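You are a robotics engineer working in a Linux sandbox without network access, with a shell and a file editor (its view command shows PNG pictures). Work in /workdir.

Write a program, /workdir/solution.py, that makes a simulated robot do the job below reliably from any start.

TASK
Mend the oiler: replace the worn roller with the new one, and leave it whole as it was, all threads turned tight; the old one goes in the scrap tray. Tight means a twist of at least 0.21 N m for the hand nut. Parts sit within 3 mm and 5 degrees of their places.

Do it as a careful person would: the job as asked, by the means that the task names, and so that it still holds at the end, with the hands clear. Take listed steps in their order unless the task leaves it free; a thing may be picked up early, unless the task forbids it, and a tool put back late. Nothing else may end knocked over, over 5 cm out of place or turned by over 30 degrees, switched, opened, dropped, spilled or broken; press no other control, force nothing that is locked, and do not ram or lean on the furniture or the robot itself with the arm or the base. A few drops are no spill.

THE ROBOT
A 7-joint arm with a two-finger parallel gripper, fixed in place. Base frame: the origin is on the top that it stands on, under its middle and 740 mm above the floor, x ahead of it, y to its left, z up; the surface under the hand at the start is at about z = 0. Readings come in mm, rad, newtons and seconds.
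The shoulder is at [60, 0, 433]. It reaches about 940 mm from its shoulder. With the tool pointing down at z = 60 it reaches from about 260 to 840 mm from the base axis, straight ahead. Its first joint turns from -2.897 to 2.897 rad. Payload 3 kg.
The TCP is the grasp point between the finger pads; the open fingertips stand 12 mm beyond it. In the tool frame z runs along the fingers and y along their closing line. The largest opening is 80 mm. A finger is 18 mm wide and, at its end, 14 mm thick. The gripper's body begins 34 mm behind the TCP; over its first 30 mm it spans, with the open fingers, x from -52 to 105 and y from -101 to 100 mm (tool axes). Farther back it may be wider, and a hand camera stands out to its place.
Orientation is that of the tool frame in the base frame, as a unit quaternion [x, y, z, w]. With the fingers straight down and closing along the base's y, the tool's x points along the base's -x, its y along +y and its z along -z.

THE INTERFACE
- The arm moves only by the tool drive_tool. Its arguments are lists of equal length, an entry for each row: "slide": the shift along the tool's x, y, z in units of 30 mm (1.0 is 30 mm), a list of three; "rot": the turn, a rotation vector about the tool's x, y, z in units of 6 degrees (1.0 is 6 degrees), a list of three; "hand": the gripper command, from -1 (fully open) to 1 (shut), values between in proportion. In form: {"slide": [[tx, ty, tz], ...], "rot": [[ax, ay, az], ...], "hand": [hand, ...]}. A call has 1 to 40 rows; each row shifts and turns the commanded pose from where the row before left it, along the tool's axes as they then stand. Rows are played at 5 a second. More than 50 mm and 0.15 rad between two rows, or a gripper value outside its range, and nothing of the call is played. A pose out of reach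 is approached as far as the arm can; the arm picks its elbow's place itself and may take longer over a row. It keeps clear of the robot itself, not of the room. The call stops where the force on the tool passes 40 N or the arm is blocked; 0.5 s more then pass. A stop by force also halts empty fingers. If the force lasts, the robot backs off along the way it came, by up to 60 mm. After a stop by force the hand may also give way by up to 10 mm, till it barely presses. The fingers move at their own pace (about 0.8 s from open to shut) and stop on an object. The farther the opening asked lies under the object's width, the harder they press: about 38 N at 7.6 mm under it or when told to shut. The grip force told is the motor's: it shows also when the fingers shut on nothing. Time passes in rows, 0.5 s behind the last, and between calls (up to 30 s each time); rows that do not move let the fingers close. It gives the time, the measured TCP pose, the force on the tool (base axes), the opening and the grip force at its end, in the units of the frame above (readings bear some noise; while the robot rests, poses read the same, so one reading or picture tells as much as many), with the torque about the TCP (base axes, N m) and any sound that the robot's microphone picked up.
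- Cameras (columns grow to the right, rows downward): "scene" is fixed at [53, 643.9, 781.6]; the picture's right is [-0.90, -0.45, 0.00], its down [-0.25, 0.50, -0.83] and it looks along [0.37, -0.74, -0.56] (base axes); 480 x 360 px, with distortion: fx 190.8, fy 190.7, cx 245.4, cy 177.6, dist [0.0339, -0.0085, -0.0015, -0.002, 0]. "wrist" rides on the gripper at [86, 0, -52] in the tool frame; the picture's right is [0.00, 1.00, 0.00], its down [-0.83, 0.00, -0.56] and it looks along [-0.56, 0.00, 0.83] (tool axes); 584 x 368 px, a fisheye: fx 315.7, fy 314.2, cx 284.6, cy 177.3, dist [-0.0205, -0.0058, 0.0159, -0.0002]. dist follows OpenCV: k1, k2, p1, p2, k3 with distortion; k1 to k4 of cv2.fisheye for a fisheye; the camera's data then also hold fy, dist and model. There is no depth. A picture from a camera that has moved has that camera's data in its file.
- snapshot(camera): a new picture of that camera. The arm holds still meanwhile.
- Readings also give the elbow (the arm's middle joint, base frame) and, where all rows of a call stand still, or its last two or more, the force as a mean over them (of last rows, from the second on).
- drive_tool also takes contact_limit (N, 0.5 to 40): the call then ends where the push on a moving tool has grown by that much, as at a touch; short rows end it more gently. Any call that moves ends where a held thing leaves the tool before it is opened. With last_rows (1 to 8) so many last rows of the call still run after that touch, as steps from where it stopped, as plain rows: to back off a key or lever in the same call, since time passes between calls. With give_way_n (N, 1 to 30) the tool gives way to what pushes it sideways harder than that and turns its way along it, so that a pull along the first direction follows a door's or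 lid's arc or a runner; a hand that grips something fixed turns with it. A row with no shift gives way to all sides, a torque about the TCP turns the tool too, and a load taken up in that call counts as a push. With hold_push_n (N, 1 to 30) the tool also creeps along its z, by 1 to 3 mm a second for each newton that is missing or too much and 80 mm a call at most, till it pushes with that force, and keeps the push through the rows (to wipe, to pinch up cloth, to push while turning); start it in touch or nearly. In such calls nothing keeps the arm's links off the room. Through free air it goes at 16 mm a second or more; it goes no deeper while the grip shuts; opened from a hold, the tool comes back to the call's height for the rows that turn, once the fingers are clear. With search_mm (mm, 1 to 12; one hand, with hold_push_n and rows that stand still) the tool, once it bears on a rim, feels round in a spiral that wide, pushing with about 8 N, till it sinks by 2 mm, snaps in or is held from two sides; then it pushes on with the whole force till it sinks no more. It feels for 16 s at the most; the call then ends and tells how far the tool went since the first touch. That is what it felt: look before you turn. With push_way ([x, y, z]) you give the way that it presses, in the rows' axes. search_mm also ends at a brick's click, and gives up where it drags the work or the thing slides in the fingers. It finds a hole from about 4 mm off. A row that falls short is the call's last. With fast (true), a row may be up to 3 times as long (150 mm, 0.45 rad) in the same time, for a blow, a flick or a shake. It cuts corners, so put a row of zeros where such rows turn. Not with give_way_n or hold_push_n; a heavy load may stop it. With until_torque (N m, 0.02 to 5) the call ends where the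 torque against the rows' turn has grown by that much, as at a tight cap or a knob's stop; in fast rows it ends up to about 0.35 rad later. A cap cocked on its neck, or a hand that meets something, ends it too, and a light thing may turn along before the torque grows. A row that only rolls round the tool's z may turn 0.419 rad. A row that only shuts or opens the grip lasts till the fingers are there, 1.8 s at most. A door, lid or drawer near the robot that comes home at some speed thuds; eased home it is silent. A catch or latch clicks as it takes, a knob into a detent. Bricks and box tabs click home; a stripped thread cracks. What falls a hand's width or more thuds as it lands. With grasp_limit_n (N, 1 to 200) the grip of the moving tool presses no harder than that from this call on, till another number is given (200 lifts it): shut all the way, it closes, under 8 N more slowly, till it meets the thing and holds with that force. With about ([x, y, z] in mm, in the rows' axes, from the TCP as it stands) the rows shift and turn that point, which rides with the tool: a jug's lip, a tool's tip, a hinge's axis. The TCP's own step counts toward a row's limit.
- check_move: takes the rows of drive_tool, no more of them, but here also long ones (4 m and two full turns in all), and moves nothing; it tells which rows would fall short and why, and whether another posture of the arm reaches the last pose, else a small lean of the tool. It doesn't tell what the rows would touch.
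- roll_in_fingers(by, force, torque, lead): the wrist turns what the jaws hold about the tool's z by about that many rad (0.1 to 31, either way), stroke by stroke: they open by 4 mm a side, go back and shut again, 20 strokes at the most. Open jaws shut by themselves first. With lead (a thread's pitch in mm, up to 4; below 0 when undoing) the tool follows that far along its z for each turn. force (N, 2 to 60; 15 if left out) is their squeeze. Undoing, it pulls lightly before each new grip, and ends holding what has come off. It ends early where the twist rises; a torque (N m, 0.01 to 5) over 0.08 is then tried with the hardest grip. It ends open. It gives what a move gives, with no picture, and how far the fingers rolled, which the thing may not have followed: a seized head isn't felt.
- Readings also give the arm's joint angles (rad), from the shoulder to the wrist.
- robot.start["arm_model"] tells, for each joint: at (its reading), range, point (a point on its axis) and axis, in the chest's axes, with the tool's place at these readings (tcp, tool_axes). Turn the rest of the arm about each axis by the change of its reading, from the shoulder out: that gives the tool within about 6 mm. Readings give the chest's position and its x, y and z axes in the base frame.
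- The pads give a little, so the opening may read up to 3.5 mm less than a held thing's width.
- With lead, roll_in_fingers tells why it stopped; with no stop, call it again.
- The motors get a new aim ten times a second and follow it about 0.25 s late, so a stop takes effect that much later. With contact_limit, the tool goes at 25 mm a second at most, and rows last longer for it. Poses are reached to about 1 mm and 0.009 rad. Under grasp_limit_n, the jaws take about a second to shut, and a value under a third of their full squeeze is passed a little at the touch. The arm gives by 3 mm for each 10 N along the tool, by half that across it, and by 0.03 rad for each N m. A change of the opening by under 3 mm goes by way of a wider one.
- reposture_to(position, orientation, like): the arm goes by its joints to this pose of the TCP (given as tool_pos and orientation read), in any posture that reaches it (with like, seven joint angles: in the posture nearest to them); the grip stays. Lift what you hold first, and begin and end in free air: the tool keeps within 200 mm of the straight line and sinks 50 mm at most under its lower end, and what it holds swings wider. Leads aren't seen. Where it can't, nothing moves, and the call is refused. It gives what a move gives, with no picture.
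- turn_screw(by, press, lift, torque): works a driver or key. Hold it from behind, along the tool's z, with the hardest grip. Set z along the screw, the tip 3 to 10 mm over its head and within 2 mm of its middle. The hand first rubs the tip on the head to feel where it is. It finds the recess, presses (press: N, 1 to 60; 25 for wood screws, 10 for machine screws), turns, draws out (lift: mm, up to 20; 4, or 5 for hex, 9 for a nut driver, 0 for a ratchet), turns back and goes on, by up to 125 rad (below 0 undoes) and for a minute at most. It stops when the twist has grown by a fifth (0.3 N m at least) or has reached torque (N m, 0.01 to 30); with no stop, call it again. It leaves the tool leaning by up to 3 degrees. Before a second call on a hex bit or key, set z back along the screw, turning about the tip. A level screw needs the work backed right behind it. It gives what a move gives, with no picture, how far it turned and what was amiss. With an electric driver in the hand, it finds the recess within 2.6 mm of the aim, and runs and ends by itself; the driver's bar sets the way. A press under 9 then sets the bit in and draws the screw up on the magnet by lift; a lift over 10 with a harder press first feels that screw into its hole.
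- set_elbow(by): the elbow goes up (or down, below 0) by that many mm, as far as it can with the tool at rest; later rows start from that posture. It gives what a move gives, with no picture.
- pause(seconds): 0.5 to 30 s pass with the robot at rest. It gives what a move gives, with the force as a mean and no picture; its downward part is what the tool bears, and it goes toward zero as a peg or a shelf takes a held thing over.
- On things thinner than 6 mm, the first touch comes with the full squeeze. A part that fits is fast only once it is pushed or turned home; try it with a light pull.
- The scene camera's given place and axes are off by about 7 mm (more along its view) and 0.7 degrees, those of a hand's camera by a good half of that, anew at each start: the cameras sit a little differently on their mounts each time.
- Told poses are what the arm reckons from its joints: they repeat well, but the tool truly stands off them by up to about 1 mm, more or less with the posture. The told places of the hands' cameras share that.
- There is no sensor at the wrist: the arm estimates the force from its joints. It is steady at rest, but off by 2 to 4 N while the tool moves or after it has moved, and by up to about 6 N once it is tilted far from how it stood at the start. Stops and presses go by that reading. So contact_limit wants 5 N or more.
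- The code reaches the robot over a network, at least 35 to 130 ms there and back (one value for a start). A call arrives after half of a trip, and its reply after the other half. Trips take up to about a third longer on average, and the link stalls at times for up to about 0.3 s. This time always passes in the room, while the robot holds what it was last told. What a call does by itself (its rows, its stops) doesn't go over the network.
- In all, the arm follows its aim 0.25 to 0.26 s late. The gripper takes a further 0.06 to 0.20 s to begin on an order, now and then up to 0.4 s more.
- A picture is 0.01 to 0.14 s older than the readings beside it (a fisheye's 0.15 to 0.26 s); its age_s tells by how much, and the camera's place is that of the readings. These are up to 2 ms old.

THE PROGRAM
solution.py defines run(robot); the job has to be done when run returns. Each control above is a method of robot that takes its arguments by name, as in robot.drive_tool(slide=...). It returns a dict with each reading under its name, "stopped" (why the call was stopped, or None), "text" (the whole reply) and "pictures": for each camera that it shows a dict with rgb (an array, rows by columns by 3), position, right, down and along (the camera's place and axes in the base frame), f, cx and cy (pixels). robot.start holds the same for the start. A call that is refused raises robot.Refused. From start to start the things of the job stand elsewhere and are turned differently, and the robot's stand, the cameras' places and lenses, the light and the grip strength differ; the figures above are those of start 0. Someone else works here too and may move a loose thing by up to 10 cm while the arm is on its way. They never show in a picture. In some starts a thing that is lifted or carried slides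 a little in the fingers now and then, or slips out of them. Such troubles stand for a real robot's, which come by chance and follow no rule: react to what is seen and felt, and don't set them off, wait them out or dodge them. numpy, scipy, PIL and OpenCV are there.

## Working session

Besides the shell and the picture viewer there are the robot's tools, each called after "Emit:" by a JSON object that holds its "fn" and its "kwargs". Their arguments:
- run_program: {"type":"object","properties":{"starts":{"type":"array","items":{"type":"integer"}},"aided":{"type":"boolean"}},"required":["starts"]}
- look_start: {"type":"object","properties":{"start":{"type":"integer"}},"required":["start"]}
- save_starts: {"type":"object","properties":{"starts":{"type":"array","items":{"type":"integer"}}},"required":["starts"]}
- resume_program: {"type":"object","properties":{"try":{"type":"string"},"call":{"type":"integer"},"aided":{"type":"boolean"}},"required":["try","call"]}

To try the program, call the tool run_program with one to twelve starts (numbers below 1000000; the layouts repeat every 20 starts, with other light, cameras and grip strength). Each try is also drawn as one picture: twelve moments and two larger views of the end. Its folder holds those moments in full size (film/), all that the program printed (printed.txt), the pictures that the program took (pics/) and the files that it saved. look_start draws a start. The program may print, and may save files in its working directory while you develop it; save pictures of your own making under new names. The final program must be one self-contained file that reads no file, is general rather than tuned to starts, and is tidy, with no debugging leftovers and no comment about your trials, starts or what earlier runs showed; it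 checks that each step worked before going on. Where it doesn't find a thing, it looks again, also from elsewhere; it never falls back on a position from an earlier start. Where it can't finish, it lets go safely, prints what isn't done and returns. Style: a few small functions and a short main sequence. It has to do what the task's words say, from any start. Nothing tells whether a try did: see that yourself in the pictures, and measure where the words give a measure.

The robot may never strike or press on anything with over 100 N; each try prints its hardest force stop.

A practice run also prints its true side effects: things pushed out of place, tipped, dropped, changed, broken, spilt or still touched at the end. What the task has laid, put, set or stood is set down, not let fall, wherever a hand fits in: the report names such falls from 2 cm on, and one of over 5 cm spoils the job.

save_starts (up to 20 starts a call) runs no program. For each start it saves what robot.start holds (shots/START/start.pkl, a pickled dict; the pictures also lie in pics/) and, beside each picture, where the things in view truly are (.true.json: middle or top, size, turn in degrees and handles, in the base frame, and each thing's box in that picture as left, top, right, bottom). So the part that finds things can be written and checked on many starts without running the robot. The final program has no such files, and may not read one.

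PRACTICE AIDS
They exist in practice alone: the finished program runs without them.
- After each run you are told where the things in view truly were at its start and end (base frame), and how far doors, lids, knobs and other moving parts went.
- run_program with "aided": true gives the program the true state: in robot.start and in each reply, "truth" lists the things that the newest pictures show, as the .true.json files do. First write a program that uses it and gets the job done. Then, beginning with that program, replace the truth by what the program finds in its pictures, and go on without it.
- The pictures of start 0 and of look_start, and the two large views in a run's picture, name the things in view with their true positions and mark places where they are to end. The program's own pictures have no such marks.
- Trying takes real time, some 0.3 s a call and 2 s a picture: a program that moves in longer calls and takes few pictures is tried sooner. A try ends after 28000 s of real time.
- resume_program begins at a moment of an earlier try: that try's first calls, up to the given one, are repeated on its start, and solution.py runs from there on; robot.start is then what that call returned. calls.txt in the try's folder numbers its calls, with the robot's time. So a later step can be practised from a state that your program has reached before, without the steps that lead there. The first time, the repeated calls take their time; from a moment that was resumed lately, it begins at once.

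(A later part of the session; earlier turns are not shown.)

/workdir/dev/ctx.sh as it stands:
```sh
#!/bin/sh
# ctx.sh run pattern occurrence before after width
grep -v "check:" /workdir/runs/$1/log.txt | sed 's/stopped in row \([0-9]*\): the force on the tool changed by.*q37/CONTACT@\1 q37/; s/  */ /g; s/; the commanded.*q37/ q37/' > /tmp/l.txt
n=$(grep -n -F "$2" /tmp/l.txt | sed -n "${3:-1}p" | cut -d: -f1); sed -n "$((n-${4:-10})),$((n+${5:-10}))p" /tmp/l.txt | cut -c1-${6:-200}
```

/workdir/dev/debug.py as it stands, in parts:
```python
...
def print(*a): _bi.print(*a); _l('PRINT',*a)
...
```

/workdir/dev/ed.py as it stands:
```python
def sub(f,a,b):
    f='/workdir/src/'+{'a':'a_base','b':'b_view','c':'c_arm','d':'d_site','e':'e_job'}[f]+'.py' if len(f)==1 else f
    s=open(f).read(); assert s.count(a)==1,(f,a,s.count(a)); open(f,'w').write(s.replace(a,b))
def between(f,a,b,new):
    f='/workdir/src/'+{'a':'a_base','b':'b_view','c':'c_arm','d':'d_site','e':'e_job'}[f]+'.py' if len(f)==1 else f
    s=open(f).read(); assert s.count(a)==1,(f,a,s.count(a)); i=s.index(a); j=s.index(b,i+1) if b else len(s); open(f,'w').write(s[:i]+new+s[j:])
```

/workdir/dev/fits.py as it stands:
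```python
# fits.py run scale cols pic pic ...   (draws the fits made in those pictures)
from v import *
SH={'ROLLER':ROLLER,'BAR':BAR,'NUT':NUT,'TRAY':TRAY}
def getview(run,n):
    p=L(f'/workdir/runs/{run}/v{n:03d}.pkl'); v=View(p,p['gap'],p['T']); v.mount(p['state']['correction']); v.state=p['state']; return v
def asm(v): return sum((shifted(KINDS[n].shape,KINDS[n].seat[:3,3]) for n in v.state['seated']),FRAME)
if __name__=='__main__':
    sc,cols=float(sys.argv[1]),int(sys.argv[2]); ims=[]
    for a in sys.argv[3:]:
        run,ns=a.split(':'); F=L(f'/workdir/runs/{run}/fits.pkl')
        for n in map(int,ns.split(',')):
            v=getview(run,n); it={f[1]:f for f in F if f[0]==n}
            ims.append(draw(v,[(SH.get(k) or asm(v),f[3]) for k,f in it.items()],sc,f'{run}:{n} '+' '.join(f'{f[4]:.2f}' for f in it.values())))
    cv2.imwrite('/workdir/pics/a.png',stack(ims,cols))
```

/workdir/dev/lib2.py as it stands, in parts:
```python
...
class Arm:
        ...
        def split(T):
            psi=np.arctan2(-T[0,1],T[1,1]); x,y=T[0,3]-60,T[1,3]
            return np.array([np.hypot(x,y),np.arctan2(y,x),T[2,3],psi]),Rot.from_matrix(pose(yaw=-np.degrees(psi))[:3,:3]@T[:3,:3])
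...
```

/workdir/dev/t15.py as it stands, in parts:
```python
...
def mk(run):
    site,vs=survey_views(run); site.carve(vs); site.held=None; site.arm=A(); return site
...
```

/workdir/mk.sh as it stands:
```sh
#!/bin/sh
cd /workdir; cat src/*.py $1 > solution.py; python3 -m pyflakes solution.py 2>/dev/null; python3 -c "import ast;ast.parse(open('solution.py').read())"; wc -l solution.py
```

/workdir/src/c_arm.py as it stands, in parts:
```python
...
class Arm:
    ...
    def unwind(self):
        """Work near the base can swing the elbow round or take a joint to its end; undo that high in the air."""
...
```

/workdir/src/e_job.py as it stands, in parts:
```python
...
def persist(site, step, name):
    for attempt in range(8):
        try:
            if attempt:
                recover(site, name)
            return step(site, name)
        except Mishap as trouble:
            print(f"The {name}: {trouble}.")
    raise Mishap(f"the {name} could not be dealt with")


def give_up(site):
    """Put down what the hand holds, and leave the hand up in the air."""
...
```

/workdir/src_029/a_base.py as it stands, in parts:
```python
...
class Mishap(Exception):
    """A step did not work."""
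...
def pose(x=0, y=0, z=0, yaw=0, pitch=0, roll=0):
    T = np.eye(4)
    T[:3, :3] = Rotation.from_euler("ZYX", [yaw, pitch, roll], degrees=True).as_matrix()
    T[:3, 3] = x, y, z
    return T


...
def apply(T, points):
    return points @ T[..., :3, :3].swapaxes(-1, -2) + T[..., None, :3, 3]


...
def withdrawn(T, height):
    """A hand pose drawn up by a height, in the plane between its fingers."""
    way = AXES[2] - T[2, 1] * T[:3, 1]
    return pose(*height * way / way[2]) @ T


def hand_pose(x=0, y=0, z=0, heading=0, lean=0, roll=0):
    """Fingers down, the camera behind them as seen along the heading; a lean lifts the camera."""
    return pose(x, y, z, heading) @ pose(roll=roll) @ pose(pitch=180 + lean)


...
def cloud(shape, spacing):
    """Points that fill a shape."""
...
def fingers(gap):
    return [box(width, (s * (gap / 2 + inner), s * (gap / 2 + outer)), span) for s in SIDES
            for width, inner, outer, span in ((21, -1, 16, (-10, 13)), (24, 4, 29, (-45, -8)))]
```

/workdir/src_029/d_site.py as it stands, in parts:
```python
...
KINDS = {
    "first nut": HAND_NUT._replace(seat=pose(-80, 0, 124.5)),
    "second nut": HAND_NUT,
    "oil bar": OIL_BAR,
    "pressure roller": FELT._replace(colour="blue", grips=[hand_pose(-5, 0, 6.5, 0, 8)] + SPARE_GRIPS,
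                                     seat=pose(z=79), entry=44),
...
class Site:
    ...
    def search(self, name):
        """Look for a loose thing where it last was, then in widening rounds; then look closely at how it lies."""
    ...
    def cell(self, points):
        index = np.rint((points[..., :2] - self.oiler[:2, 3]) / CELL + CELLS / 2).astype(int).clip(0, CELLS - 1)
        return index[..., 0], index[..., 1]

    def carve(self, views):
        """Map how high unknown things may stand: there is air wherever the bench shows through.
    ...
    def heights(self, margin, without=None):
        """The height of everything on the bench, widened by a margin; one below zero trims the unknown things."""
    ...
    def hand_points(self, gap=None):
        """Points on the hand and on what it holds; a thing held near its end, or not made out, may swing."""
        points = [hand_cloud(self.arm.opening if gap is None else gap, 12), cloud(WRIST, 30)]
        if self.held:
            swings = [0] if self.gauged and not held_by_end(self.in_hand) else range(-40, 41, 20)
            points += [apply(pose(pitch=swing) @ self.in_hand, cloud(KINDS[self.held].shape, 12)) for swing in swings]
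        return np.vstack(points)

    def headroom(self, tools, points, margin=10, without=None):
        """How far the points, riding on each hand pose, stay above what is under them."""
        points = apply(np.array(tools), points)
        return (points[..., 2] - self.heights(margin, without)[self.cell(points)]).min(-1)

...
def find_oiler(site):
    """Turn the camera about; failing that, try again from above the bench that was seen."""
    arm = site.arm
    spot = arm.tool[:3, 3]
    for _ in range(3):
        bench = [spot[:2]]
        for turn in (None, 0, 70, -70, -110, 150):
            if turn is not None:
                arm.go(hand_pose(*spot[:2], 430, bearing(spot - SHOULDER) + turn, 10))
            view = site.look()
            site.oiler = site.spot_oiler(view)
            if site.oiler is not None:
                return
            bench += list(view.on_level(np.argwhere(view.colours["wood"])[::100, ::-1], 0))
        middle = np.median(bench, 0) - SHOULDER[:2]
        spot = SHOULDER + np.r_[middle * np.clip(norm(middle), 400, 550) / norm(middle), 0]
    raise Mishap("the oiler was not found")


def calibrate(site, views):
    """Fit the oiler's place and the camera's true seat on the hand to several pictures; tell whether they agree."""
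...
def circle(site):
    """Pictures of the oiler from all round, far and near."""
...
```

```bash
cd /workdir/dev; python3 - <<'E'
from ed import *
sub('d','''    for _ in range(3):
        find_oiler(site)
        views = list(circle(site))
        if calibrate(site, views):
            break
    else:
        raise Mishap("the oiler's outline does not fit the pictures")
''','''    for _ in range(3):
        with suppress(Mishap):
            site.arm.unwind()
            find_oiler(site)
            views = list(circle(site))
            if views and calibrate(site, views):
                break
    else:
        raise Mishap("the oiler was not made out")
''')
sub('e','''    except Mishap as trouble:
        give_up(site)''','''    except (Mishap, robot.Refused) as trouble:
        give_up(site)''')
E
cd ..; ./mk.sh dev/debug.py; python3 - <<'E'
import pickle,glob,numpy as np
for f in sorted(glob.glob('/workdir/shots/*/start.pkl')):
    s=pickle.load(open(f,'rb')); j=np.array(s['joint angles']); print(f.split('/')[-2],round(abs(j[2]),2),round(abs(j[:,None]-s['arm_model']['range']).min(),2),end='; ')
E
```

```text
1429 solution.py
0 0.01 0.5; 1 0.05 0.62; 10 0.67 0.51; 100 0.02 0.44; 101 0.03 0.49; 102 0.03 0.53; 103 0.01 0.64; 104 0.06 0.73; 105 0.01 0.41; 106 0.05 0.78; 107 0.0 0.57; 108 0.11 0.56; 109 0.94 0.58; 11 0.03 0.49; 110 0.03 0.48; 111 0.26 0.48; 112 0.14 0.47; 113 0.05 0.67; 114 0.0 0.32; 115 0.06 0.69; 116 0.02 0.58; 117 0.35 0.43; 118 0.51 0.46; 119 0.0 0.34; 12 0.02 0.29; 13 0.05 0.62; 14 0.03 0.5; 15 0.03 0.39; 16 0.03 0.45; 17 0.05 0.54; 18 0.02 0.27; 19 0.05 0.61; 2 0.04 0.44; 3 0.0 0.56; 4 0.01 0.6; 5 0.85 0.47; 6 0.06 0.52; 7 0.06 0.57; 8 0.03 0.3; 9 0.01 0.7; 
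```

Emit:
{"fn": "run_program", "kwargs": {"starts": [131,132,133,134,135,136,137,138,139,140,141,142], "aided": true}}

```text
start 131: the program ran to its end; ended at 1369 s after 610 calls; force stops 1, the hardest at 40 N; side effects: none; picture: runs/031_start131/film.png
truly, at the start (base frame, mm): new roller middle [695.0, 139.0, 21.0], turned 64.0 degrees; pressure roller middle [385.0, 39.0, 79.0], turned -135.0 degrees; oil bar middle [385.0, 39.0, 126.0], turned -135.0 degrees; hand nut middle [442.0, 95.0, 122.0], turned -135.0 degrees; hand nut middle [329.0, -18.0, 122.0], turned -135.0 degrees; worn roller middle [385.0, 39.0, 37.0], turned -135.0 degrees; scrap tray top [255.0, -219.0, 4.0], turned -138.0 degrees; pawl middle [177.0, 219.0, 14.0], turned -134.0 degrees
truly, at the end (base frame, mm): new roller middle [386.0, 39.0, 37.0], turned 45.0 degrees; pressure roller middle [386.0, 39.0, 79.0], turned -135.0 degrees; oil bar middle [385.0, 38.0, 126.0], turned -135.0 degrees; hand nut middle [442.0, 95.0, 121.0], turned 141.0 degrees; hand nut middle [329.0, -18.0, 121.0], turned -172.0 degrees; worn roller middle [254.0, -219.0, 25.0], turned -138.0 degrees; scrap tray top [255.0, -219.0, 4.0], turned -138.0 degrees; scrap tray middle [255.0, -219.0, 18.0], turned -138.0 degrees; leaflet middle [582.0, -249.0, 133.0], turned -127.0 degrees; pawl middle [177.0, 219.0, 14.0], turned -134.0 degrees
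The new roller: the new roller is not where it was.
The pressure roller: it slipped out of the fingers.
The oiler is mended.
END real 1399 cpu 65

start 132: the program ran to its end; ended at 1261 s after 688 calls; force stops 0; side effects: none; picture: runs/031_start132/film.png
truly, at the start (base frame, mm): new roller middle [400.0, 272.0, 21.0], turned -147.0 degrees; pressure roller middle [534.0, 244.0, 79.0], turned 45.0 degrees; oil bar middle [534.0, 244.0, 126.0], turned 45.0 degrees; hand nut middle [477.0, 187.0, 122.0], turned 45.0 degrees; hand nut middle [590.0, 301.0, 122.0], turned 45.0 degrees; worn roller middle [534.0, 244.0, 37.0], turned 45.0 degrees; scrap tray top [665.0, 502.0, 4.0], turned 42.0 degrees; leaflet middle [331.0, 524.0, 133.0], turned 37.0 degrees
truly, at the end (base frame, mm): oil bar middle [534.0, 244.0, 126.0], turned 45.0 degrees; hand nut middle [474.0, 141.0, 18.0], turned 137.0 degrees; hand nut middle [590.0, 301.0, 121.0], turned -72.0 degrees; worn roller middle [665.0, 502.0, 25.0], turned -138.0 degrees; scrap tray top [665.0, 502.0, 4.0], turned 42.0 degrees; pawl middle [742.0, 63.0, 14.0], turned 46.0 degrees; leaflet middle [331.0, 524.0, 133.0], turned 37.0 degrees
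The first nut: the arm was stopped on its way.
The first nut: the hand cannot get at it.
The first nut: the hand cannot get at it.
The first nut: the hand cannot get at it.
The first nut: the hand cannot get at it.
The first nut: the hand cannot get at it.
The first nut: the hand cannot get at it.
The first nut: the hand cannot get at it.
Stopped: the first nut could not be dealt with. Not done: screw_on first nut
END real 1437 cpu 153

start 133: the program ran to its end; ended at 982 s after 538 calls; force stops 0; side effects: none; picture: runs/031_start133/film.png
truly, at the start (base frame, mm): new roller middle [454.0, -270.0, 21.0], turned 132.0 degrees; pressure roller middle [562.0, -216.0, 79.0], turned -45.0 degrees; oil bar middle [562.0, -216.0, 126.0], turned -45.0 degrees; hand nut middle [506.0, -159.0, 122.0], turned -45.0 degrees; hand nut middle [619.0, -272.0, 122.0], turned -45.0 degrees; worn roller middle [562.0, -216.0, 37.0], turned -45.0 degrees; scrap tray top [820.0, -346.0, 4.0], turned -48.0 degrees; pawl middle [382.0, -424.0, 14.0], turned -44.0 degrees
truly, at the end (base frame, mm): new roller middle [562.0, -215.0, 37.0], turned 135.0 degrees; pressure roller middle [563.0, -215.0, 79.0], turned -45.0 degrees; oil bar middle [563.0, -216.0, 126.0], turned -45.0 degrees; hand nut middle [506.0, -159.0, 121.0], turned -118.0 degrees; hand nut middle [619.0, -272.0, 121.0], turned -8.0 degrees; worn roller middle [804.0, -342.0, 25.0], turned 132.0 degrees; scrap tray top [821.0, -347.0, 4.0], turned -48.0 degrees; pawl middle [382.0, -424.0, 14.0], turned -44.0 degrees; leaflet middle [842.0, -65.0, 133.0], turned -39.0 degrees; scrap tray middle [821.0, -347.0, 18.0], turned -48.0 degrees
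The worn roller: it slipped out of the fingers.
The oiler is mended.
END real 1113 cpu 61

start 134: the program ran to its end; ended at 1022 s after 525 calls; force stops 0; side effects: none; picture: runs/031_start134/film.png
truly, at the start (base frame, mm): new roller middle [326.0, 321.0, 21.0], turned -145.0 degrees; pressure roller middle [450.0, 195.0, 79.0], turned 0.0 degrees; oil bar middle [450.0, 195.0, 126.0], turned 0.0 degrees; hand nut middle [370.0, 195.0, 122.0], turned 0.0 degrees; hand nut middle [530.0, 195.0, 122.0], turned 0.0 degrees; worn roller middle [450.0, 195.0, 37.0], turned 0.0 degrees; scrap tray top [725.0, 285.0, 4.0], turned -3.0 degrees; pawl middle [470.0, -80.0, 14.0], turned 1.0 degrees
truly, at the end (base frame, mm): new roller middle [450.0, 195.0, 37.0], turned 0.0 degrees; pressure roller middle [450.0, 195.0, 79.0], turned 0.0 degrees; oil bar middle [451.0, 195.0, 126.0], turned 0.0 degrees; hand nut middle [370.0, 195.0, 121.0], turned -134.0 degrees; hand nut middle [530.0, 195.0, 121.0], turned 53.0 degrees; worn roller middle [724.0, 285.0, 25.0], turned 177.0 degrees; scrap tray top [724.0, 285.0, 4.0], turned -3.0 degrees; pawl middle [470.0, -80.0, 14.0], turned 1.0 degrees; leaflet middle [515.0, 522.0, 133.0], turned -1.0 degrees; scrap tray middle [724.0, 285.0, 18.0], turned -3.0 degrees
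The new roller: it stuck on the way down.
The oiler is mended.
END real 1201 cpu 52

start 135: the program ran to its end; ended at 918 s after 499 calls; force stops 0; side effects: none; picture: runs/031_start135/film.png
truly, at the start (base frame, mm): new roller middle [527.0, 341.0, 21.0], turned -39.0 degrees; pressure roller middle [550.0, 195.0, 79.0], turned 0.0 degrees; oil bar middle [550.0, 195.0, 126.0], turned 0.0 degrees; hand nut middle [470.0, 195.0, 122.0], turned 0.0 degrees; hand nut middle [630.0, 195.0, 122.0], turned 0.0 degrees; worn roller middle [550.0, 195.0, 37.0], turned 0.0 degrees; scrap tray top [825.0, 285.0, 4.0], turned -3.0 degrees; leaflet middle [640.0, 537.0, 133.0], turned -4.0 degrees
truly, at the end (base frame, mm): new roller middle [550.0, 195.0, 37.0], turned 0.0 degrees; pressure roller middle [550.0, 195.0, 79.0], turned 0.0 degrees; oil bar middle [550.0, 195.0, 126.0], turned 0.0 degrees; hand nut middle [470.0, 195.0, 121.0], turned 30.0 degrees; hand nut middle [630.0, 195.0, 121.0], turned -170.0 degrees; worn roller middle [825.0, 284.0, 25.0], turned 177.0 degrees; scrap tray top [825.0, 285.0, 4.0], turned -3.0 degrees; pawl middle [569.0, -80.0, 14.0], turned 1.0 degrees; leaflet middle [640.0, 537.0, 133.0], turned -4.0 degrees; scrap tray middle [825.0, 285.0, 18.0], turned -3.0 degrees
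The oiler is mended.
END real 1078 cpu 55

start 136: the program ran to its end; ended at 1025 s after 513 calls; force stops 0; side effects: none; picture: runs/031_start136/film.png
truly, at the start (base frame, mm): new roller middle [347.0, 272.0, 21.0], turned -171.0 degrees; pressure roller middle [322.0, 456.0, 79.0], turned 45.0 degrees; oil bar middle [322.0, 456.0, 126.0], turned 45.0 degrees; hand nut middle [265.0, 400.0, 122.0], turned 45.0 degrees; hand nut middle [378.0, 513.0, 122.0], turned 45.0 degrees; worn roller middle [322.0, 456.0, 37.0], turned 45.0 degrees; scrap tray top [452.0, 714.0, 4.0], turned 42.0 degrees; pawl middle [530.0, 276.0, 14.0], turned 46.0 degrees
truly, at the end (base frame, mm): new roller middle [321.0, 456.0, 37.0], turned -135.0 degrees; pressure roller middle [321.0, 456.0, 79.0], turned 45.0 degrees; oil bar middle [322.0, 456.0, 126.0], turned 45.0 degrees; hand nut middle [265.0, 400.0, 121.0], turned -45.0 degrees; hand nut middle [378.0, 513.0, 121.0], turned 111.0 degrees; worn roller middle [435.0, 711.0, 25.0], turned -138.0 degrees; scrap tray top [452.0, 714.0, 4.0], turned 42.0 degrees; pawl middle [530.0, 276.0, 14.0], turned 46.0 degrees; leaflet middle [195.0, 728.0, 133.0], turned 47.0 degrees; scrap tray middle [452.0, 714.0, 18.0], turned 42.0 degrees
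The oiler is mended.
END real 1138 cpu 48

start 137: the program ran to its end; ended at 895 s after 512 calls; force stops 0; side effects: none; picture: runs/031_start137/film.png
truly, at the start (base frame, mm): new roller middle [369.0, 273.0, 21.0], turned 179.0 degrees; pressure roller middle [450.0, 145.0, 79.0], turned 0.0 degrees; oil bar middle [450.0, 145.0, 126.0], turned 0.0 degrees; hand nut middle [370.0, 145.0, 122.0], turned 0.0 degrees; hand nut middle [530.0, 145.0, 122.0], turned 0.0 degrees; worn roller middle [450.0, 145.0, 37.0], turned 0.0 degrees; scrap tray top [725.0, 235.0, 4.0], turned -3.0 degrees; leaflet middle [354.0, 454.0, 133.0], turned 7.0 degrees
truly, at the end (base frame, mm): new roller middle [450.0, 145.0, 37.0], turned -180.0 degrees; pressure roller middle [450.0, 144.0, 79.0], turned 0.0 degrees; oil bar middle [450.0, 145.0, 126.0], turned 0.0 degrees; hand nut middle [370.0, 145.0, 121.0], turned -33.0 degrees; hand nut middle [530.0, 145.0, 121.0], turned 36.0 degrees; worn roller middle [725.0, 235.0, 25.0], turned 177.0 degrees; scrap tray top [725.0, 235.0, 4.0], turned -3.0 degrees; pawl middle [469.0, -130.0, 14.0], turned 1.0 degrees; leaflet middle [354.0, 454.0, 133.0], turned 7.0 degrees; scrap tray middle [725.0, 235.0, 18.0], turned -3.0 degrees
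The oiler is mended.
END real 1019 cpu 59

start 138: the program ran to its end; ended at 877 s after 468 calls; force stops 0; side effects: none; picture: runs/031_start138/film.png
truly, at the start (base frame, mm): new roller middle [284.0, -135.0, 21.0], turned -111.0 degrees; pressure roller middle [491.0, -216.0, 79.0], turned -45.0 degrees; oil bar middle [491.0, -216.0, 126.0], turned -45.0 degrees; hand nut middle [435.0, -159.0, 122.0], turned -45.0 degrees; hand nut middle [548.0, -272.0, 122.0], turned -45.0 degrees; worn roller middle [491.0, -216.0, 37.0], turned -45.0 degrees; scrap tray top [750.0, -346.0, 4.0], turned -48.0 degrees; leaflet middle [622.0, 70.0, 133.0], turned -27.0 degrees
truly, at the end (base frame, mm): new roller middle [491.0, -215.0, 37.0], turned 135.0 degrees; pressure roller middle [491.0, -215.0, 79.0], turned 135.0 degrees; oil bar middle [491.0, -215.0, 126.0], turned -45.0 degrees; hand nut middle [435.0, -159.0, 121.0], turned -70.0 degrees; hand nut middle [548.0, -272.0, 121.0], turned 20.0 degrees; worn roller middle [750.0, -345.0, 25.0], turned 132.0 degrees; scrap tray top [749.0, -346.0, 4.0], turned -48.0 degrees; pawl middle [311.0, -424.0, 14.0], turned -44.0 degrees; leaflet middle [622.0, 70.0, 133.0], turned -27.0 degrees; scrap tray middle [749.0, -346.0, 18.0], turned -48.0 degrees
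The pressure roller: the pressure roller is not where it was.
The oiler is mended.
END real 1011 cpu 46

start 139: the program ran to its end; ended at 944 s after 508 calls; force stops 0; side effects: none; picture: runs/031_start139/film.png
truly, at the start (base frame, mm): new roller middle [251.0, 456.0, 21.0], turned 70.0 degrees; pressure roller middle [550.0, 245.0, 79.0], turned 0.0 degrees; oil bar middle [550.0, 245.0, 126.0], turned 0.0 degrees; hand nut middle [470.0, 245.0, 122.0], turned 0.0 degrees; hand nut middle [630.0, 245.0, 122.0], turned 0.0 degrees; worn roller middle [550.0, 245.0, 37.0], turned 0.0 degrees; scrap tray top [825.0, 335.0, 4.0], turned -3.0 degrees
truly, at the end (base frame, mm): new roller middle [550.0, 245.0, 37.0], turned 0.0 degrees; pressure roller middle [550.0, 245.0, 79.0], turned 180.0 degrees; oil bar middle [550.0, 245.0, 126.0], turned 0.0 degrees; hand nut middle [470.0, 245.0, 121.0], turned 21.0 degrees; hand nut middle [630.0, 245.0, 121.0], turned -171.0 degrees; worn roller middle [809.0, 327.0, 25.0], turned 177.0 degrees; scrap tray top [825.0, 335.0, 4.0], turned -3.0 degrees; pawl middle [569.0, -30.0, 14.0], turned 1.0 degrees; leaflet middle [585.0, 566.0, 133.0], turned 5.0 degrees; scrap tray middle [825.0, 335.0, 18.0], turned -3.0 degrees
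The pressure roller: the pressure roller is not where it was.
The oiler is mended.
END real 1127 cpu 59

start 140: the program ran to its end; ended at 855 s after 479 calls; force stops 0; side effects: none; picture: runs/031_start140/film.png
truly, at the start (base frame, mm): new roller middle [508.0, -51.0, 21.0], turned 158.0 degrees; pressure roller middle [456.0, -180.0, 79.0], turned -45.0 degrees; oil bar middle [456.0, -180.0, 126.0], turned -45.0 degrees; hand nut middle [400.0, -124.0, 122.0], turned -45.0 degrees; hand nut middle [513.0, -237.0, 122.0], turned -45.0 degrees; worn roller middle [456.0, -180.0, 37.0], turned -45.0 degrees; scrap tray top [714.0, -311.0, 4.0], turned -48.0 degrees; pawl middle [275.0, -389.0, 14.0], turned -44.0 degrees
truly, at the end (base frame, mm): new roller middle [456.0, -180.0, 37.0], turned 135.0 degrees; pressure roller middle [456.0, -180.0, 79.0], turned -45.0 degrees; oil bar middle [457.0, -180.0, 126.0], turned -45.0 degrees; hand nut middle [400.0, -124.0, 121.0], turned -179.0 degrees; hand nut middle [513.0, -237.0, 121.0], turned -45.0 degrees; worn roller middle [715.0, -311.0, 25.0], turned 132.0 degrees; scrap tray top [714.0, -311.0, 4.0], turned -48.0 degrees; pawl middle [275.0, -389.0, 14.0], turned -44.0 degrees; leaflet middle [758.0, -30.0, 133.0], turned -40.0 degrees; scrap tray middle [714.0, -311.0, 18.0], turned -48.0 degrees
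The oiler is mended.
END real 1012 cpu 48

start 141: the program ran to its end; ended at 1050 s after 515 calls; force stops 0; side effects: none; picture: runs/031_start141/film.png
truly, at the start (base frame, mm): new roller middle [327.0, 144.0, 21.0], turned -44.0 degrees; pressure roller middle [550.0, 145.0, 79.0], turned 0.0 degrees; oil bar middle [550.0, 145.0, 126.0], turned 0.0 degrees; hand nut middle [470.0, 145.0, 122.0], turned 0.0 degrees; hand nut middle [630.0, 145.0, 122.0], turned 0.0 degrees; worn roller middle [550.0, 145.0, 37.0], turned 0.0 degrees; scrap tray top [825.0, 235.0, 4.0], turned -3.0 degrees; pawl middle [569.0, -130.0, 14.0], turned 1.0 degrees
truly, at the end (base frame, mm): new roller middle [550.0, 144.0, 37.0], turned 180.0 degrees; pressure roller middle [550.0, 145.0, 79.0], turned 0.0 degrees; oil bar middle [550.0, 145.0, 126.0], turned 0.0 degrees; hand nut middle [470.0, 145.0, 121.0], turned 29.0 degrees; hand nut middle [630.0, 145.0, 121.0], turned -144.0 degrees; worn roller middle [810.0, 245.0, 25.0], turned 177.0 degrees; scrap tray top [825.0, 235.0, 4.0], turned -3.0 degrees; pawl middle [569.0, -130.0, 14.0], turned 1.0 degrees; scrap tray middle [825.0, 235.0, 18.0], turned -3.0 degrees; leaflet middle [650.0, 510.0, 133.0], turned 13.0 degrees
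The oiler is mended.
END real 1175 cpu 39

start 142: the program ran to its end; ended at 877 s after 475 calls; force stops 0; side effects: none; picture: runs/031_start142/film.png
truly, at the start (base frame, mm): new roller middle [649.0, 154.0, 21.0], turned 57.0 degrees; oil bar middle [527.0, 251.0, 126.0], turned -135.0 degrees; hand nut middle [583.0, 307.0, 122.0], turned -135.0 degrees; hand nut middle [470.0, 194.0, 122.0], turned -135.0 degrees; scrap tray top [396.0, -7.0, 4.0], turned -138.0 degrees; scrap tray middle [396.0, -7.0, 18.0], turned -138.0 degrees
truly, at the end (base frame, mm): new roller middle [527.0, 251.0, 37.0], turned 45.0 degrees; pressure roller middle [527.0, 251.0, 79.0], turned -135.0 degrees; oil bar middle [527.0, 250.0, 126.0], turned -135.0 degrees; hand nut middle [583.0, 307.0, 121.0], turned -110.0 degrees; hand nut middle [470.0, 194.0, 121.0], turned -158.0 degrees; worn roller middle [396.0, -7.0, 25.0], turned -138.0 degrees; scrap tray top [396.0, -7.0, 4.0], turned -138.0 degrees; scrap tray middle [396.0, -7.0, 18.0], turned -138.0 degrees; leaflet middle [813.0, 46.0, 133.0], turned -146.0 degrees; pawl middle [319.0, 432.0, 14.0], turned -134.0 degrees
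The oiler is mended.
END real 1039 cpu 48
```

```bash
cd /workdir; dev/ctx.sh 031_start132 "cannot get at it" 1 75 2 170 | grep -v "locate NUT" | cut -c1-170 | tail -55
```

```text
 777.3 #405 drive n1 [419.6, -11.1, 15.7] F [-0.3, -0.5, 1.6] Tz 0.33 gap 26.9 38.4 q37 -0.632 -2.07 
 780.2 #406 drive n12 35 [419.3, -10.9, 61.2] F [-0.4, -0.8, -0.3] Tz -0.06 gap 26.9 37.9 q37 -0.709 -1.983 
 PIC 47
 INHAND first nut [ 1.31 0.51 -0.15 -0.41 -0.87 -0.07] oil [-260.23 -98.48 55.41 0.22 -0.88 -0.19] truth [([420.0, -11.0, 53.0], 160.0, 0), ([590.0, 301.0, 121.0], -72.0,
== enter [] real 934
== line_up [] real 934
 785.4 #409 drive n19 [476.2, 186.8, 156.2] F [-0.3, -1.2, -0.8] Tz 0.1 gap 0.0 29.9 stopped in row 19: the held thing left the tool q37 -0.942 -1.075 [ 1.5 0.6 -0.9 2.4 
!! MISHAP in line_up : the arm was stopped on its way
!! MISHAP in enter : the arm was stopped on its way
PRINT The first nut: the arm was stopped on its way.
== recover ['first nut'] real 938
 786.3 #410 drive n1 [476.2, 186.9, 156.2] F [-0.2, -1.1, -1.1] Tz 0.11 gap 15.1 0.1 q37 -0.942 -1.075 
 788.2 #411 drive n7 25 [476.4, 186.5, 175.2] F [0.0, -1.8, -0.1] Tz -0.05 gap 15.1 0.2 q37 -1.012 -1.03 
== off_seat ['first nut'] real 940
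 792.3 #413 drive n17 [509.6, 158.5, 223.0] F [0.2, -0.3, 1.0] Tz 0.03 gap 15.1 0.2 q37 -0.859 -2.524 [ 1.2 0.3 -0.9 2.4 0.6 0.7 -2.5] 
 PIC 48
 locate oiler [532.79 245.85 0.42 45.31 0.04 0.03] moved [ 0.9 0.61 0.3 -0.01 0.02 -0.05] q 0.74
 SEATED None
 795.7 #416 drive n10 [535.5, 246.7, 323.3] F [1.1, -2.3, 1.5] Tz 0.12 gap 15.1 0.0 q37 -0.909 -1.407 
 PIC 49
 798.5 #419 drive n10 [585.6, 193.8, 204.6] F [0.1, -0.6, -1.8] Tz 0.06 gap 15.1 0.0 q37 -0.63 -2.503 
 PIC 50
 807.0 #422 drive n20 [442.3, 170.7, 170.7] F [-0.3, 0.2, -0.7] Tz 0.11 gap 15.1 0.0 q37 -1.07 -0.578 [ 1.6 0.6 -1.1 2.5 0.8 0.7 -0.6] 
 PIC 51
 POSTURE first nut [477.03 142.41 10.59 69.09 0.02 0. ] 0.88 truth [([474.0, 141.0, 18.0], 137.0, 0), ([590.0, 301.0, 121.0], -72.0, 0)]
 813.9 #425 drive n17 [494.0, 118.8, 64.6] F [-1.2, 0.4, -1.8] Tz 0.08 gap 15.1 0.0 q37 -0.829 0.103 [ 1.1 0.9 -0.8 2.2 1.4 1.1 0.1] 
 PIC 52
 POSTURE first nut [472.99 142.53 10.77 66.17 0.01 0.01] 0.59 truth [([474.0, 141.0, 18.0], 137.0, 0), ([590.0, 301.0, 121.0], -72.0, 0)]
== take ['first nut'] real 975
 826.2 #428 drive n40 [645.0, 171.2, 273.6] F [-1.0, -0.9, -0.1] Tz 0.03 gap 15.1 0.1 q37 -0.506 -3.201 [ 0.7 0.5 -0.5 1.9 0.3 0.9 -3.2] 
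 826.9 #429 drive n1 [645.0, 171.3, 273.8] F [-1.2, -1.5, -0.2] Tz 0.02 gap 15.1 0.1 q37 -0.506 -3.201 
 PIC 53
 829.5 #432 drive n9 [615.9, 43.7, 272.7] F [0.1, -0.3, -0.5] Tz 0.03 gap 15.1 0.0 q37 -0.691 -2.71 
 PIC 54
 832.1 #435 drive n9 [505.3, -26.3, 272.3] F [0.7, 0.0, -0.8] Tz 0.1 gap 15.1 0.1 q37 -0.962 -1.883 
 PIC 55
 834.8 #438 drive n9 [379.1, 2.7, 272.0] F [0.3, -0.5, 0.1] Tz 0.0 gap 15.1 0.1 q37 -0.578 -0.73 
 PIC 56
 836.3 #440 drive n4 [379.1, 2.7, 419.7] F [0.1, -0.4, -0.3] Tz 0.14 gap 15.1 0.0 q37 -0.431 -0.693 
 838.0 #441 repos n0 [489.988346376328, 3.1657511827282123, 419.99999999999994] [-0.00368113096750973, 0.9999932246144472, 2.254042628301495e-19, 6.123192508465614e-17] [
 840.5 #443 drive n9 [382.2, 124.2, 306.7] F [0.2, -0.1, 0.4] Tz 0.08 gap 15.1 0.0 q37 0.344 0.054 
 PIC 57
 843.5 #446 drive n11 [338.3, 240.0, 272.1] F [-0.4, -0.8, 1.2] Tz 0.06 gap 15.1 0.0 q37 0.853 1.157 
 PIC 58
 846.5 #449 drive n11 [459.5, 236.1, 307.9] F [-1.0, -0.9, 0.5] Tz 0.12 gap 15.1 0.2 q37 0.759 1.618 
 PIC 59
 852.9 #452 drive n20 [487.6, 145.7, 173.6] F [-0.9, 0.4, -1.1] Tz 0.12 gap 15.1 0.1 q37 0.553 0.211 [-0.2 0.5 0.6 2.2 -0.3 1. 0.2] 
 PIC 60
 POSTURE first nut [474.95 141.37 10.88 63.96 0.13 0.05] 0.83 truth [([474.0, 141.0, 18.0], 137.0, 0), ([590.0, 301.0, 121.0], -72.0, 0)]
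 858.8 #455 drive n14 [492.8, 116.8, 65.2] F [-0.5, 0.2, -0.7] Tz 0.33 gap 15.1 0.0 q37 0.424 0.749 [-0.3 0.7 0.4 2.3 0.2 0.5 0.7] 
 PIC 61
 POSTURE first nut [472.61 141.91 10.68 63.7 -0.1 -0.13] 0.52 truth [([474.0, 141.0, 18.0], 137.0, 0), ([590.0, 301.0, 121.0], -72.0, 0)]
!! MISHAP in take : the hand cannot get at it
PRINT The first nut: the hand cannot get at it.
== recover ['first nut'] real 1025
```

```bash
cd /workdir/dev; python3 fits.py 1.2 2 031_start132:51,52,55,60
```

```text
(no output)
```

View /workdir/pics/a.png

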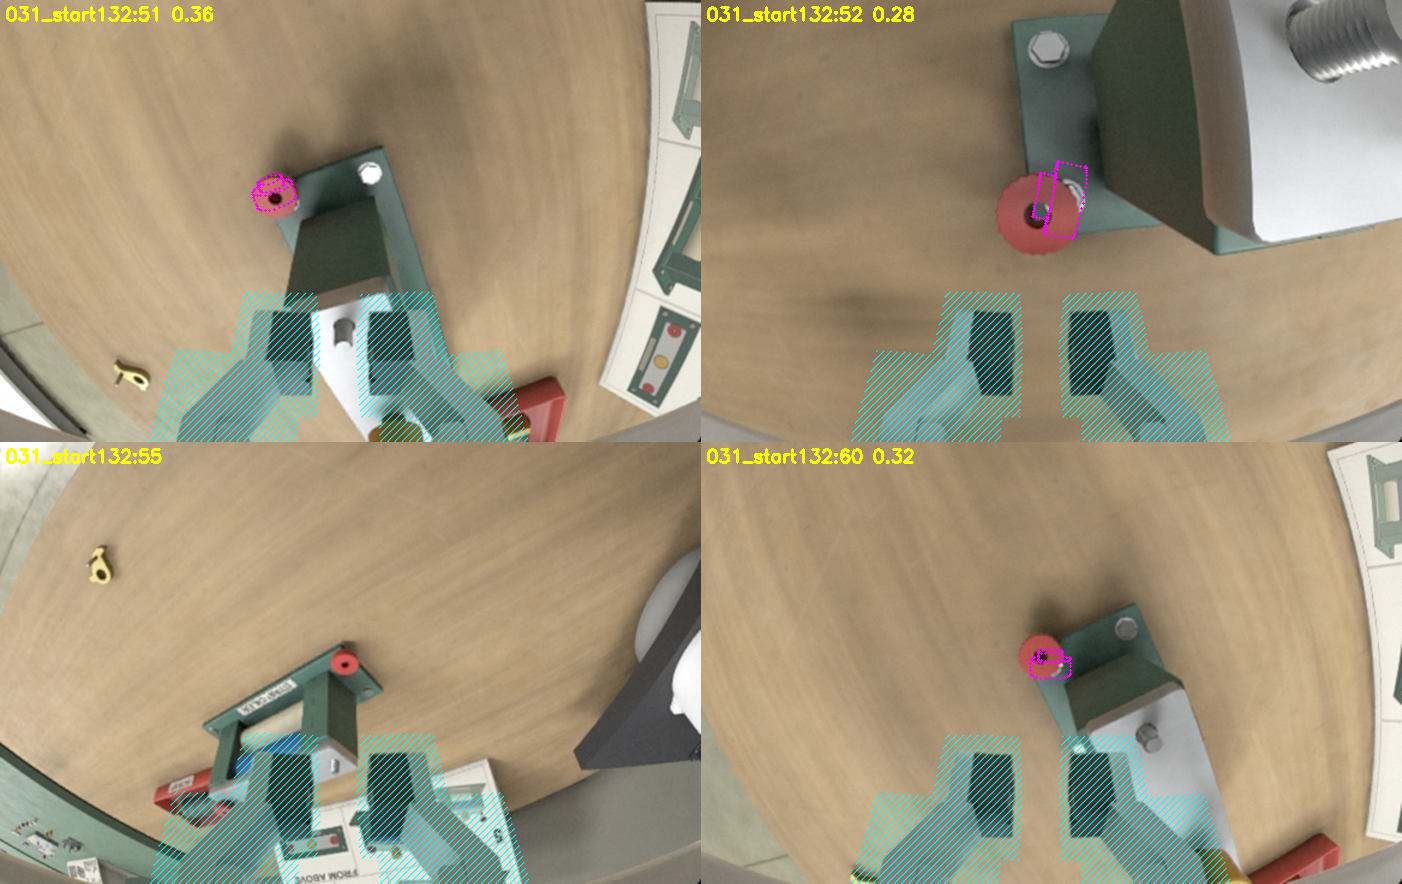

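```bash
cd /workdir/dev; cat > t42.py <<'E'
import glob,re,pickle,sys,numpy as np
src=''.join(open(f).read() for f in sorted(glob.glob('../src/*.py'))); exec(src)
nrun=0
for d in sorted(glob.glob('../runs/0[1-3]*')):
    try: log=open(d+'/log.txt').read().split('\n')
    except: continue
    if len(log)<300: continue
    stress=any(l.startswith('DROP') for l in log); nrun+=not stress
    m=[l for l in log if 'OILER' in l]
    if not m: continue
    o=[float(x) for x in re.findall(r'-?\d+\.?\d*',m[-1].split('OILER')[1])]; O=pose(*o[:4])
    for i,l in enumerate(log):
        if 'held thing left' in l or 'slipped out' in l and 'PRINT' in l:
            nxt=next((x for x in log[i:i+12] if x.startswith('PRINT')),'')
            if 'nut' not in nxt or ('PRINT' in l and any('held thing left' in x for x in log[i-8:i])): continue
            pos=next((re.search(r'\[(-?[\d.]+), (-?[\d.]+), (-?[\d.]+)\]',x) for x in log[i::-1] if re.search(r'\[(-?[\d.]+), (-?[\d.]+), (-?[\d.]+)\]',x) and 'truth' not in x),None)
            at=(inv(O)@np.r_[[float(x) for x in pos.groups()],1])[:3].round()
            j=next((k for k in range(i,min(len(log),i+200)) if 'POSTURE' in log[k] and 'nut' in log[k]),None)
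            rest_=None
            if j:
                est=np.array([float(x) for x in re.findall(r'-?\d+\.?\d*',log[j].split('[')[1])[:2]])
                tr=eval(log[j].split('truth')[1])
                if tr:
                    t=min(tr,key=lambda t:norm(t[0][:2]-est)); rest_=((inv(O)@np.r_[t[0],1])[:3].round().tolist(),t[2])
            after=[x[6:50] for x in log[i:] if x.startswith('PRINT')][1:2]
            if at[2]>80: print(d[8:],'S' if log[i-1].startswith('DROP') else 'N',at,rest_,after)
print(nrun)
E
python3 t42.py
```

```text
012_start14 N [-76.  -0. 153.] None ['The first nut: there is no room for the hand']
014_start4 N [-140.  139.  140.] None ['The new roller: no grip was found that suits']
015_start13 N [ -44. -160.  176.] None []
021_start20 N [ 160. -120.  157.] ([126.0, -94.0, 8.0], 0) ['The oiler is mended.']
021_start24 N [ 79.   0. 158.] ([102.0, -67.0, 9.0], 0) ['The second nut: it no longer lies right in t']
021_start33 N [-195.    1.  160.] ([-191.0, 65.0, 9.0], 180) ['The oiler is mended.']
023_start57 N [151. -65. 107.] ([163.0, -38.0, 8.0], 180) ['The second nut: it no longer lies right in t']
026_start61 S [-80.   0. 158.] None ['The oiler is mended.']
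026_start64 S [ 85. -18. 158.] ([-241.0, 100.0, 9.0], 0) ['The second nut: the second nut was not found']
026_start66 S [-75. -21. 156.] ([79.0, 0.0, 122.0], 0) ['The oil bar: the arm was stopped on its way.']
026_start67 S [-80. -14. 157.] ([-92.0, -155.0, 7.0], 0) ['The second nut: the arm was stopped on its w']
026_start67 S [ 80.   0. 157.] None ['The second nut: the wrist was stopped in a t']
026_start71 S [-80.   1. 177.] ([176.0, -3.0, 8.0], 180) ['The second nut: the arm was stopped on its w']
026_start71 S [ 91.  -1. 157.] ([176.0, -3.0, 8.0], 180) ['The oil bar: the arm was stopped on its way.']
026_start74 S [-85.  12. 157.] ([-69.0, 123.0, 14.0], 90) ['The oil bar: the arm was stopped on its way.']
026_start76 S [-80.   0. 156.] ([-20.0, -51.0, 14.0], 90) ['The oil bar: the arm was stopped on its way.']
026_start81 S [-97.  33. 157.] ([-128.0, 221.0, 8.0], 180) ['The second nut: the arm was stopped on its w']
026_start81 S [ 80.   0. 157.] None ['The second nut: the wrist was stopped in a t']
028_start65 S [-72. -30. 158.] ([-69.0, -181.0, 9.0], 180) ['The oil bar: the arm was stopped on its way.']
028_start66 S [-74. -21. 156.] None ['The new roller: the arm was stopped on its w']
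028_start69 S [-65.   3. 180.] ([195.0, 161.0, 9.0], 0) ['The second nut: the arm was stopped on its w']
028_start74 S [-97.  35. 157.] ([-90.0, 76.0, 8.0], 0) ['The second nut: the arm was stopped on its w']
028_start74 S [102. -22. 156.] ([331.0, -95.0, 8.0], 0) ['The worn roller: the arm was stopped on its ']
028_start76 S [ 81. -19. 157.] None ['The oil bar: the arm was stopped on its way.']
028_start78 S [-75. -21. 157.] None ['The oil bar: the arm was stopped on its way.']
028_start81 S [-80.  -0. 157.] ([63.0, -167.0, 8.0], 180) ['The second nut: the arm was stopped on its w']
028_start81 S [ 65. -29. 158.] ([63.0, -167.0, 8.0], 180) ['The oil bar: the arm was stopped on its way.']
028_start81 S [ 78.   0. 158.] ([-172.0, 20.0, 8.0], 180) ['The first nut: the arm was stopped on its wa']
028_start81 S [-89.  17. 158.] ([-172.0, 20.0, 8.0], 180) ['The oiler is mended.']
028_start82 S [-100.  -34.  157.] ([-34.0, -113.0, 14.0], 90) ['The second nut: the arm was stopped on its w']
028_start82 S [ 80.  12. 156.] ([184.0, 192.0, 14.0], 90) ['The pressure roller: the arm was stopped on ']
028_start83 S [ 81. -20. 157.] None ['The pressure roller: the arm was stopped on ']
028_start84 S [-80.  -0. 157.] None ['The oil bar: the arm was stopped on its way.']
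028_start84 S [-81.   0. 157.] None ['The oiler is mended.']
029_start85 S [ 91. -34. 158.] ([90.0, -62.0, 8.0], 0) ['The second nut: it no longer lies right in t']
029_start85 S [-82.   0. 158.] ([-216.0, 7.0, 8.0], 180) ['The oiler is mended.']
029_start92 S [-91. -10. 156.] ([-185.0, -208.0, 14.0], 90) ['The oil bar: the arm was stopped on its way.']
029_start93 S [ -5.  26. 181.] ([-35.0, 152.0, 9.0], 0) ['The worn roller: the arm was stopped on its ']
029_start94 S [-84.  12. 158.] ([-131.0, 38.0, 12.0], 157) ['The second nut: the arm was stopped on its w']
029_start94 S [ 94. -14. 157.] ([269.0, -75.0, 8.0], 180) ['The oiler is mended.']
029_start96 S [ 77.   0. 158.] ([84.0, 60.0, 7.0], 180) ['The second nut: the hand cannot get at it.']
030_start126 N [-130.   75.  159.] ([-170.0, 117.0, 9.0], 0) ['The first nut: the wrist was stopped in a tu']
030_start130 N [ 99.  13. 156.] ([256.0, -32.0, 8.0], 180) ['The oiler is mended.']
031_start132 N [-81.  -1. 156.] ([-115.0, -31.0, 18.0], 0) ['The first nut: the hand cannot get at it.']
98
```

```bash
cd /workdir/dev; cat > t43.py <<'E'
from t15 import *
def setup(run,n,name):
    site=mk(run); v=getview(run,n); site.loose=dict(v.state['loose']); site.seated=v.state['seated']; site.oiler=v.state['oiler']
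    site.carve([getview(run,k) for k in range(n-8,n-1)]); return site
name='first nut'; kind=KINDS[name]
site=setup('031_start132',61,name)
hand = np.vstack([site.hand_points(kind.width + 20), cloud(fingers(kind.width), 8)])
def best(u,v,z,turns,leans,rolls=(0,),m=5):
    keys=list(product(turns,leans,rolls))
    goals=[site.oiler@pose(u,v,z,t)@hand_pose(z=5.5,lean=l,roll=r) for t,l,r in keys]
    room=site.headroom([[g,withdrawn(g,70)] for g in goals],hand,m,without=name).min(1)
    return [(keys[i],int(room[i])) for i in np.argsort(-room)[:5]]
for m in (5,0): print(best(-115,-31,19.5,range(0,360,15),(0,-15,-25,-30,-35,-40,25,44,55,65),(0,20,-20),m))
# map of reachable nut places, without the unknown things
site.relief[:]=0; site.loose={}
for title,turns,leans in (('now',range(10,370,45),(0,-25,44)),('finer',range(5,365,15),(0,-25,44)),('more',range(5,365,15),(0,-15,-25,-32,25,44,55))):
    print(title); H5=site.heights(0,name)
    G=np.array([pose(yaw=t)@hand_pose(z=5.5,lean=l) for t in turns for l in leans]); G=np.array([[g,withdrawn(g,70)] for g in G])
    pts=apply(G,hand)
    for v in range(0,-101,-10):
        row=''
        for u in range(0,171,10):
            if abs(u)<103 and abs(v)<39: row+='#'; continue
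            z=19.5 if abs(u)<118 and abs(v)<42 else 10.5
            p=apply(site.oiler@pose(u,v,z),pts); row+='.' if ((p[...,2]-H5[site.cell(p)]).min((-1,-2))>0).any() else 'x'
        print('   ',row)
E
python3 t43.py
```

```text
[((195, 65, 0), -2), ((210, 65, 0), -2), ((180, 65, 0), -2), ((195, 55, 0), -3), ((210, 55, 0), -3)]
[((30, -35, 0), 0), ((30, -30, 0), 0), ((60, -25, -20), 0), ((225, 65, 0), -2), ((195, 65, 0), -2)]
now
    ###########xxxx...
    ###########xxxx...
    ###########xxxx...
    ###########xxx....
    xxxxxxxxxxxxxx....
    xxxxxxxxxxxxx.....
    xxxxxxxxxx........
    ..................
    ..................
    ..................
    ..................
finer
    ###########xxx....
    ###########xxx....
    ###########xxx....
    ###########xxx....
    xxxxxxxxxxxxxx....
    xxxxxxxxxxxxx.....
    xxxxxxxxxxx.......
    ..................
    ..................
    ..................
    ..................
more
    ###########xxx....
    ###########xxx....
    ###########xxx....
    ###########xxx....
    xxxxxxxxxxxxxx....
    xxxxxxxxxxxx......
    x.x.xxxx.x........
    ..................
    ..................
    ..................
    ..................
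```

```bash
cd /workdir; dev/ctx.sh 031_start134 "it stuck on the way" 1 12 3 170; grep -n "passed its limit" runs/031_*/log.txt | cut -c1-150; grep -h VERIFY runs/031_*/log.txt | sed 's/ *VERIFY //' | cut -c1-42 | paste - - -
```

```text
 locate oiler [450.2 195.53 -0.93 0.43 -0.04 0. ] moved [-0.58 0.41 -0.22 -0.02 -0.03 0. ] q 0.65
== hang_in [] real 571
 405.7 #228 drive n3 [416.8, 194.9, 138.8] F [1.3, 0.1, -3.5] Tz 0.03 gap 39.5 46.7 q37 -0.332 0.079 
 407.5 #229 drive n6 8 [417.1, 195.1, 127.8] F [0.4, -0.4, -3.4] Tz -0.11 gap 39.5 46.5 q37 -0.316 0.063 
 409.9 #230 drive n13 5 [414.4, 195.3, 127.6] F [3.1, 0.4, -6.5] Tz -0.25 gap 39.5 47.1 CONTACT@9 q37 -0.314 0.065 [ 0.8 0.4 -0.3 2.4 0.5 0.7 0.1] 
 411.5 #231 drive n5 10 [417.2, 195.0, 125.2] F [1.2, -0.5, -5.5] Tz -0.17 gap 39.5 47.4 q37 -0.311 0.063 
 412.6 #232 drive n3 10 [416.5, 194.9, 118.5] F [1.6, 0.3, -4.9] Tz -0.08 gap 39.5 46.4 q37 -0.302 0.052 
 PIC 28
 locate ROLLER [449.5 194.99 111.82 -0.06 0.15 -0.18] moved [-0.12 -0.01 0.7 -0.07 0.06 -0.16] q 0.65
 INHAND new roller [-0.99 0.09 -0.1 -0.29 0.02 -0.04] oil [ -1.28 -0.08 112.54 -0.49 0.15 -0.21] truth [([450.0, 195.0, 111.0], 0.0, 0)]
 HEIGHT 75.8 part [-1.28 -0.08 75.54 -0.49 0.15 -0.21]
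 415.6 #234 drive n19 10 [417.5, 194.7, 81.9] F [2.8, -0.7, -7.6] Tz -0.37 gap 39.5 47.1 CONTACT@9 q37 -0.251 -0.003 [ 0.7 0.6 -0.3 2.3 0.5 0.7 -0. ] 
PRINT The new roller: it stuck on the way down.
== recover ['new roller'] real 584
 417.0 #235 drive n22 25 [417.4, 194.6, 88.5] F [3.6, -0.8, -8.1] Tz -0.21 gap 39.5 47.1 CONTACT@4 q37 -0.255 0.003 [ 0.7 0.6 -0.3 2.3 0.5 0.7 0. ] 
== enter [] real 585
runs/031_start131/log.txt:377: 572.7 #306 drive n11 10 [382.1, 34.9, 86.3] F [0.5, 2.0, -5.3] Tz -0.02 gap 39.7 37.8 stopped in row 11: the force on t
[(121.0, 141.0)] [(121.0, 141.0)] -0.01 0.	[(121.0, -171.0)] [(121.0, -172.0)] 0.01 0	[(121.0, -71.0)] [(121.0, -72.0)] 0.52 -0.
[(121.0, -7.0)] [(121.0, -8.0)] 0.32 0.18 	[(121.0, -118.0)] [(121.0, -118.0)] 0.31 0	[(121.0, 54.0)] [(121.0, 53.0)] 0.1 0.11 -
[(121.0, -133.0)] [(121.0, -134.0)] 0.02 -	[(121.0, -169.0)] [(121.0, -170.0)] -0.02 	[(121.0, 31.0)] [(121.0, 30.0)] 0.25 0.44 
[(121.0, 112.0)] [(121.0, 111.0)] -0.05 0.	[(121.0, -43.0)] [(121.0, -45.0)] 0.19 0.0	[(121.0, 37.0)] [(121.0, 36.0)] -0.04 0.17
[(121.0, -31.0)] [(121.0, -33.0)] 0.16 0.0	[(121.0, 21.0)] [(121.0, 20.0)] 0.02 0.05 	[(121.0, -69.0)] [(121.0, -70.0)] 0.18 0.2
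[(121.0, -170.0)] [(121.0, -171.0)] 0.1 -0	[(121.0, 21.0)] [(121.0, 21.0)] 0.01 -0.19	[(121.0, -44.0)] [(121.0, -45.0)] 0.06 0.5
[(121.0, -178.0)] [(121.0, -179.0)] -0.01 	[(121.0, -144.0)] [(121.0, -145.0)] -0.26 	[(121.0, 30.0)] [(121.0, 29.0)] -0.04 0.17
[(121.0, -109.0)] [(121.0, -110.0)] 0.15 0	[(121.0, -158.0)] [(121.0, -158.0)] -0.09 	
```

```bash
cd /workdir; ./mk.sh; cp -r src src_031; awk 'length>120' solution.py | wc -l; grep -n "open(\|pickle\|truth\|print(\|time\.\|import" solution.py; grep -n "#" solution.py | grep -v "# ---"; python3 - <<'E'
import ast,re
s=open('/workdir/solution.py').read(); t=ast.parse(s)
names=[n.name for n in ast.walk(t) if isinstance(n,(ast.FunctionDef,ast.ClassDef))]+[x.id for n in t.body if isinstance(n,ast.Assign) for tg in n.targets for x in ast.walk(tg) if isinstance(x,ast.Name)]
print('unused',[n for n in names if len(re.findall(r'\b'+n+r'\b',s))<2 and not n.startswith('__')])
print('longest',sorted([(n.end_lineno-n.lineno+1,n.name) for n in ast.walk(t) if isinstance(n,ast.FunctionDef)])[-6:])
E
```

```text
1347 solution.py
0
5:from collections import namedtuple
6:from contextlib import suppress
7:from functools import cached_property
8:from itertools import chain, combinations, product
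10:import cv2
11:import numpy as np
12:from numpy.linalg import inv, norm
13:from scipy.ndimage import maximum_filter1d
14:from scipy.optimize import least_squares
15:from scipy.spatial.transform import Rotation
1317:            print(f"The {name}: {trouble}.")
1344:        print("The oiler is mended.")
1347:        print(f"Stopped: {trouble}. Not done:", ", ".join(f"{step.__name__} {name}" for step, name in to_do))
503:# patch, level: the size of the coloured patch that gives a thing away, and its height over the origin.
504:# postures: the ways it can lie on the bench, upright first. perches: ways it can come to lie on the oiler.
505:# turns: those that leave it looking the same. grips: the first suits the oiler.
506:# play: how it may shift and turn in the fingers. entry: how high over its seat it first meets the posts or studs.
unused []
longest [(18, 'tighten'), (19, 'carve'), (19, 'drawbacks'), (21, 'calibrate'), (22, 'contour'), (22, 'match_edges')]
```

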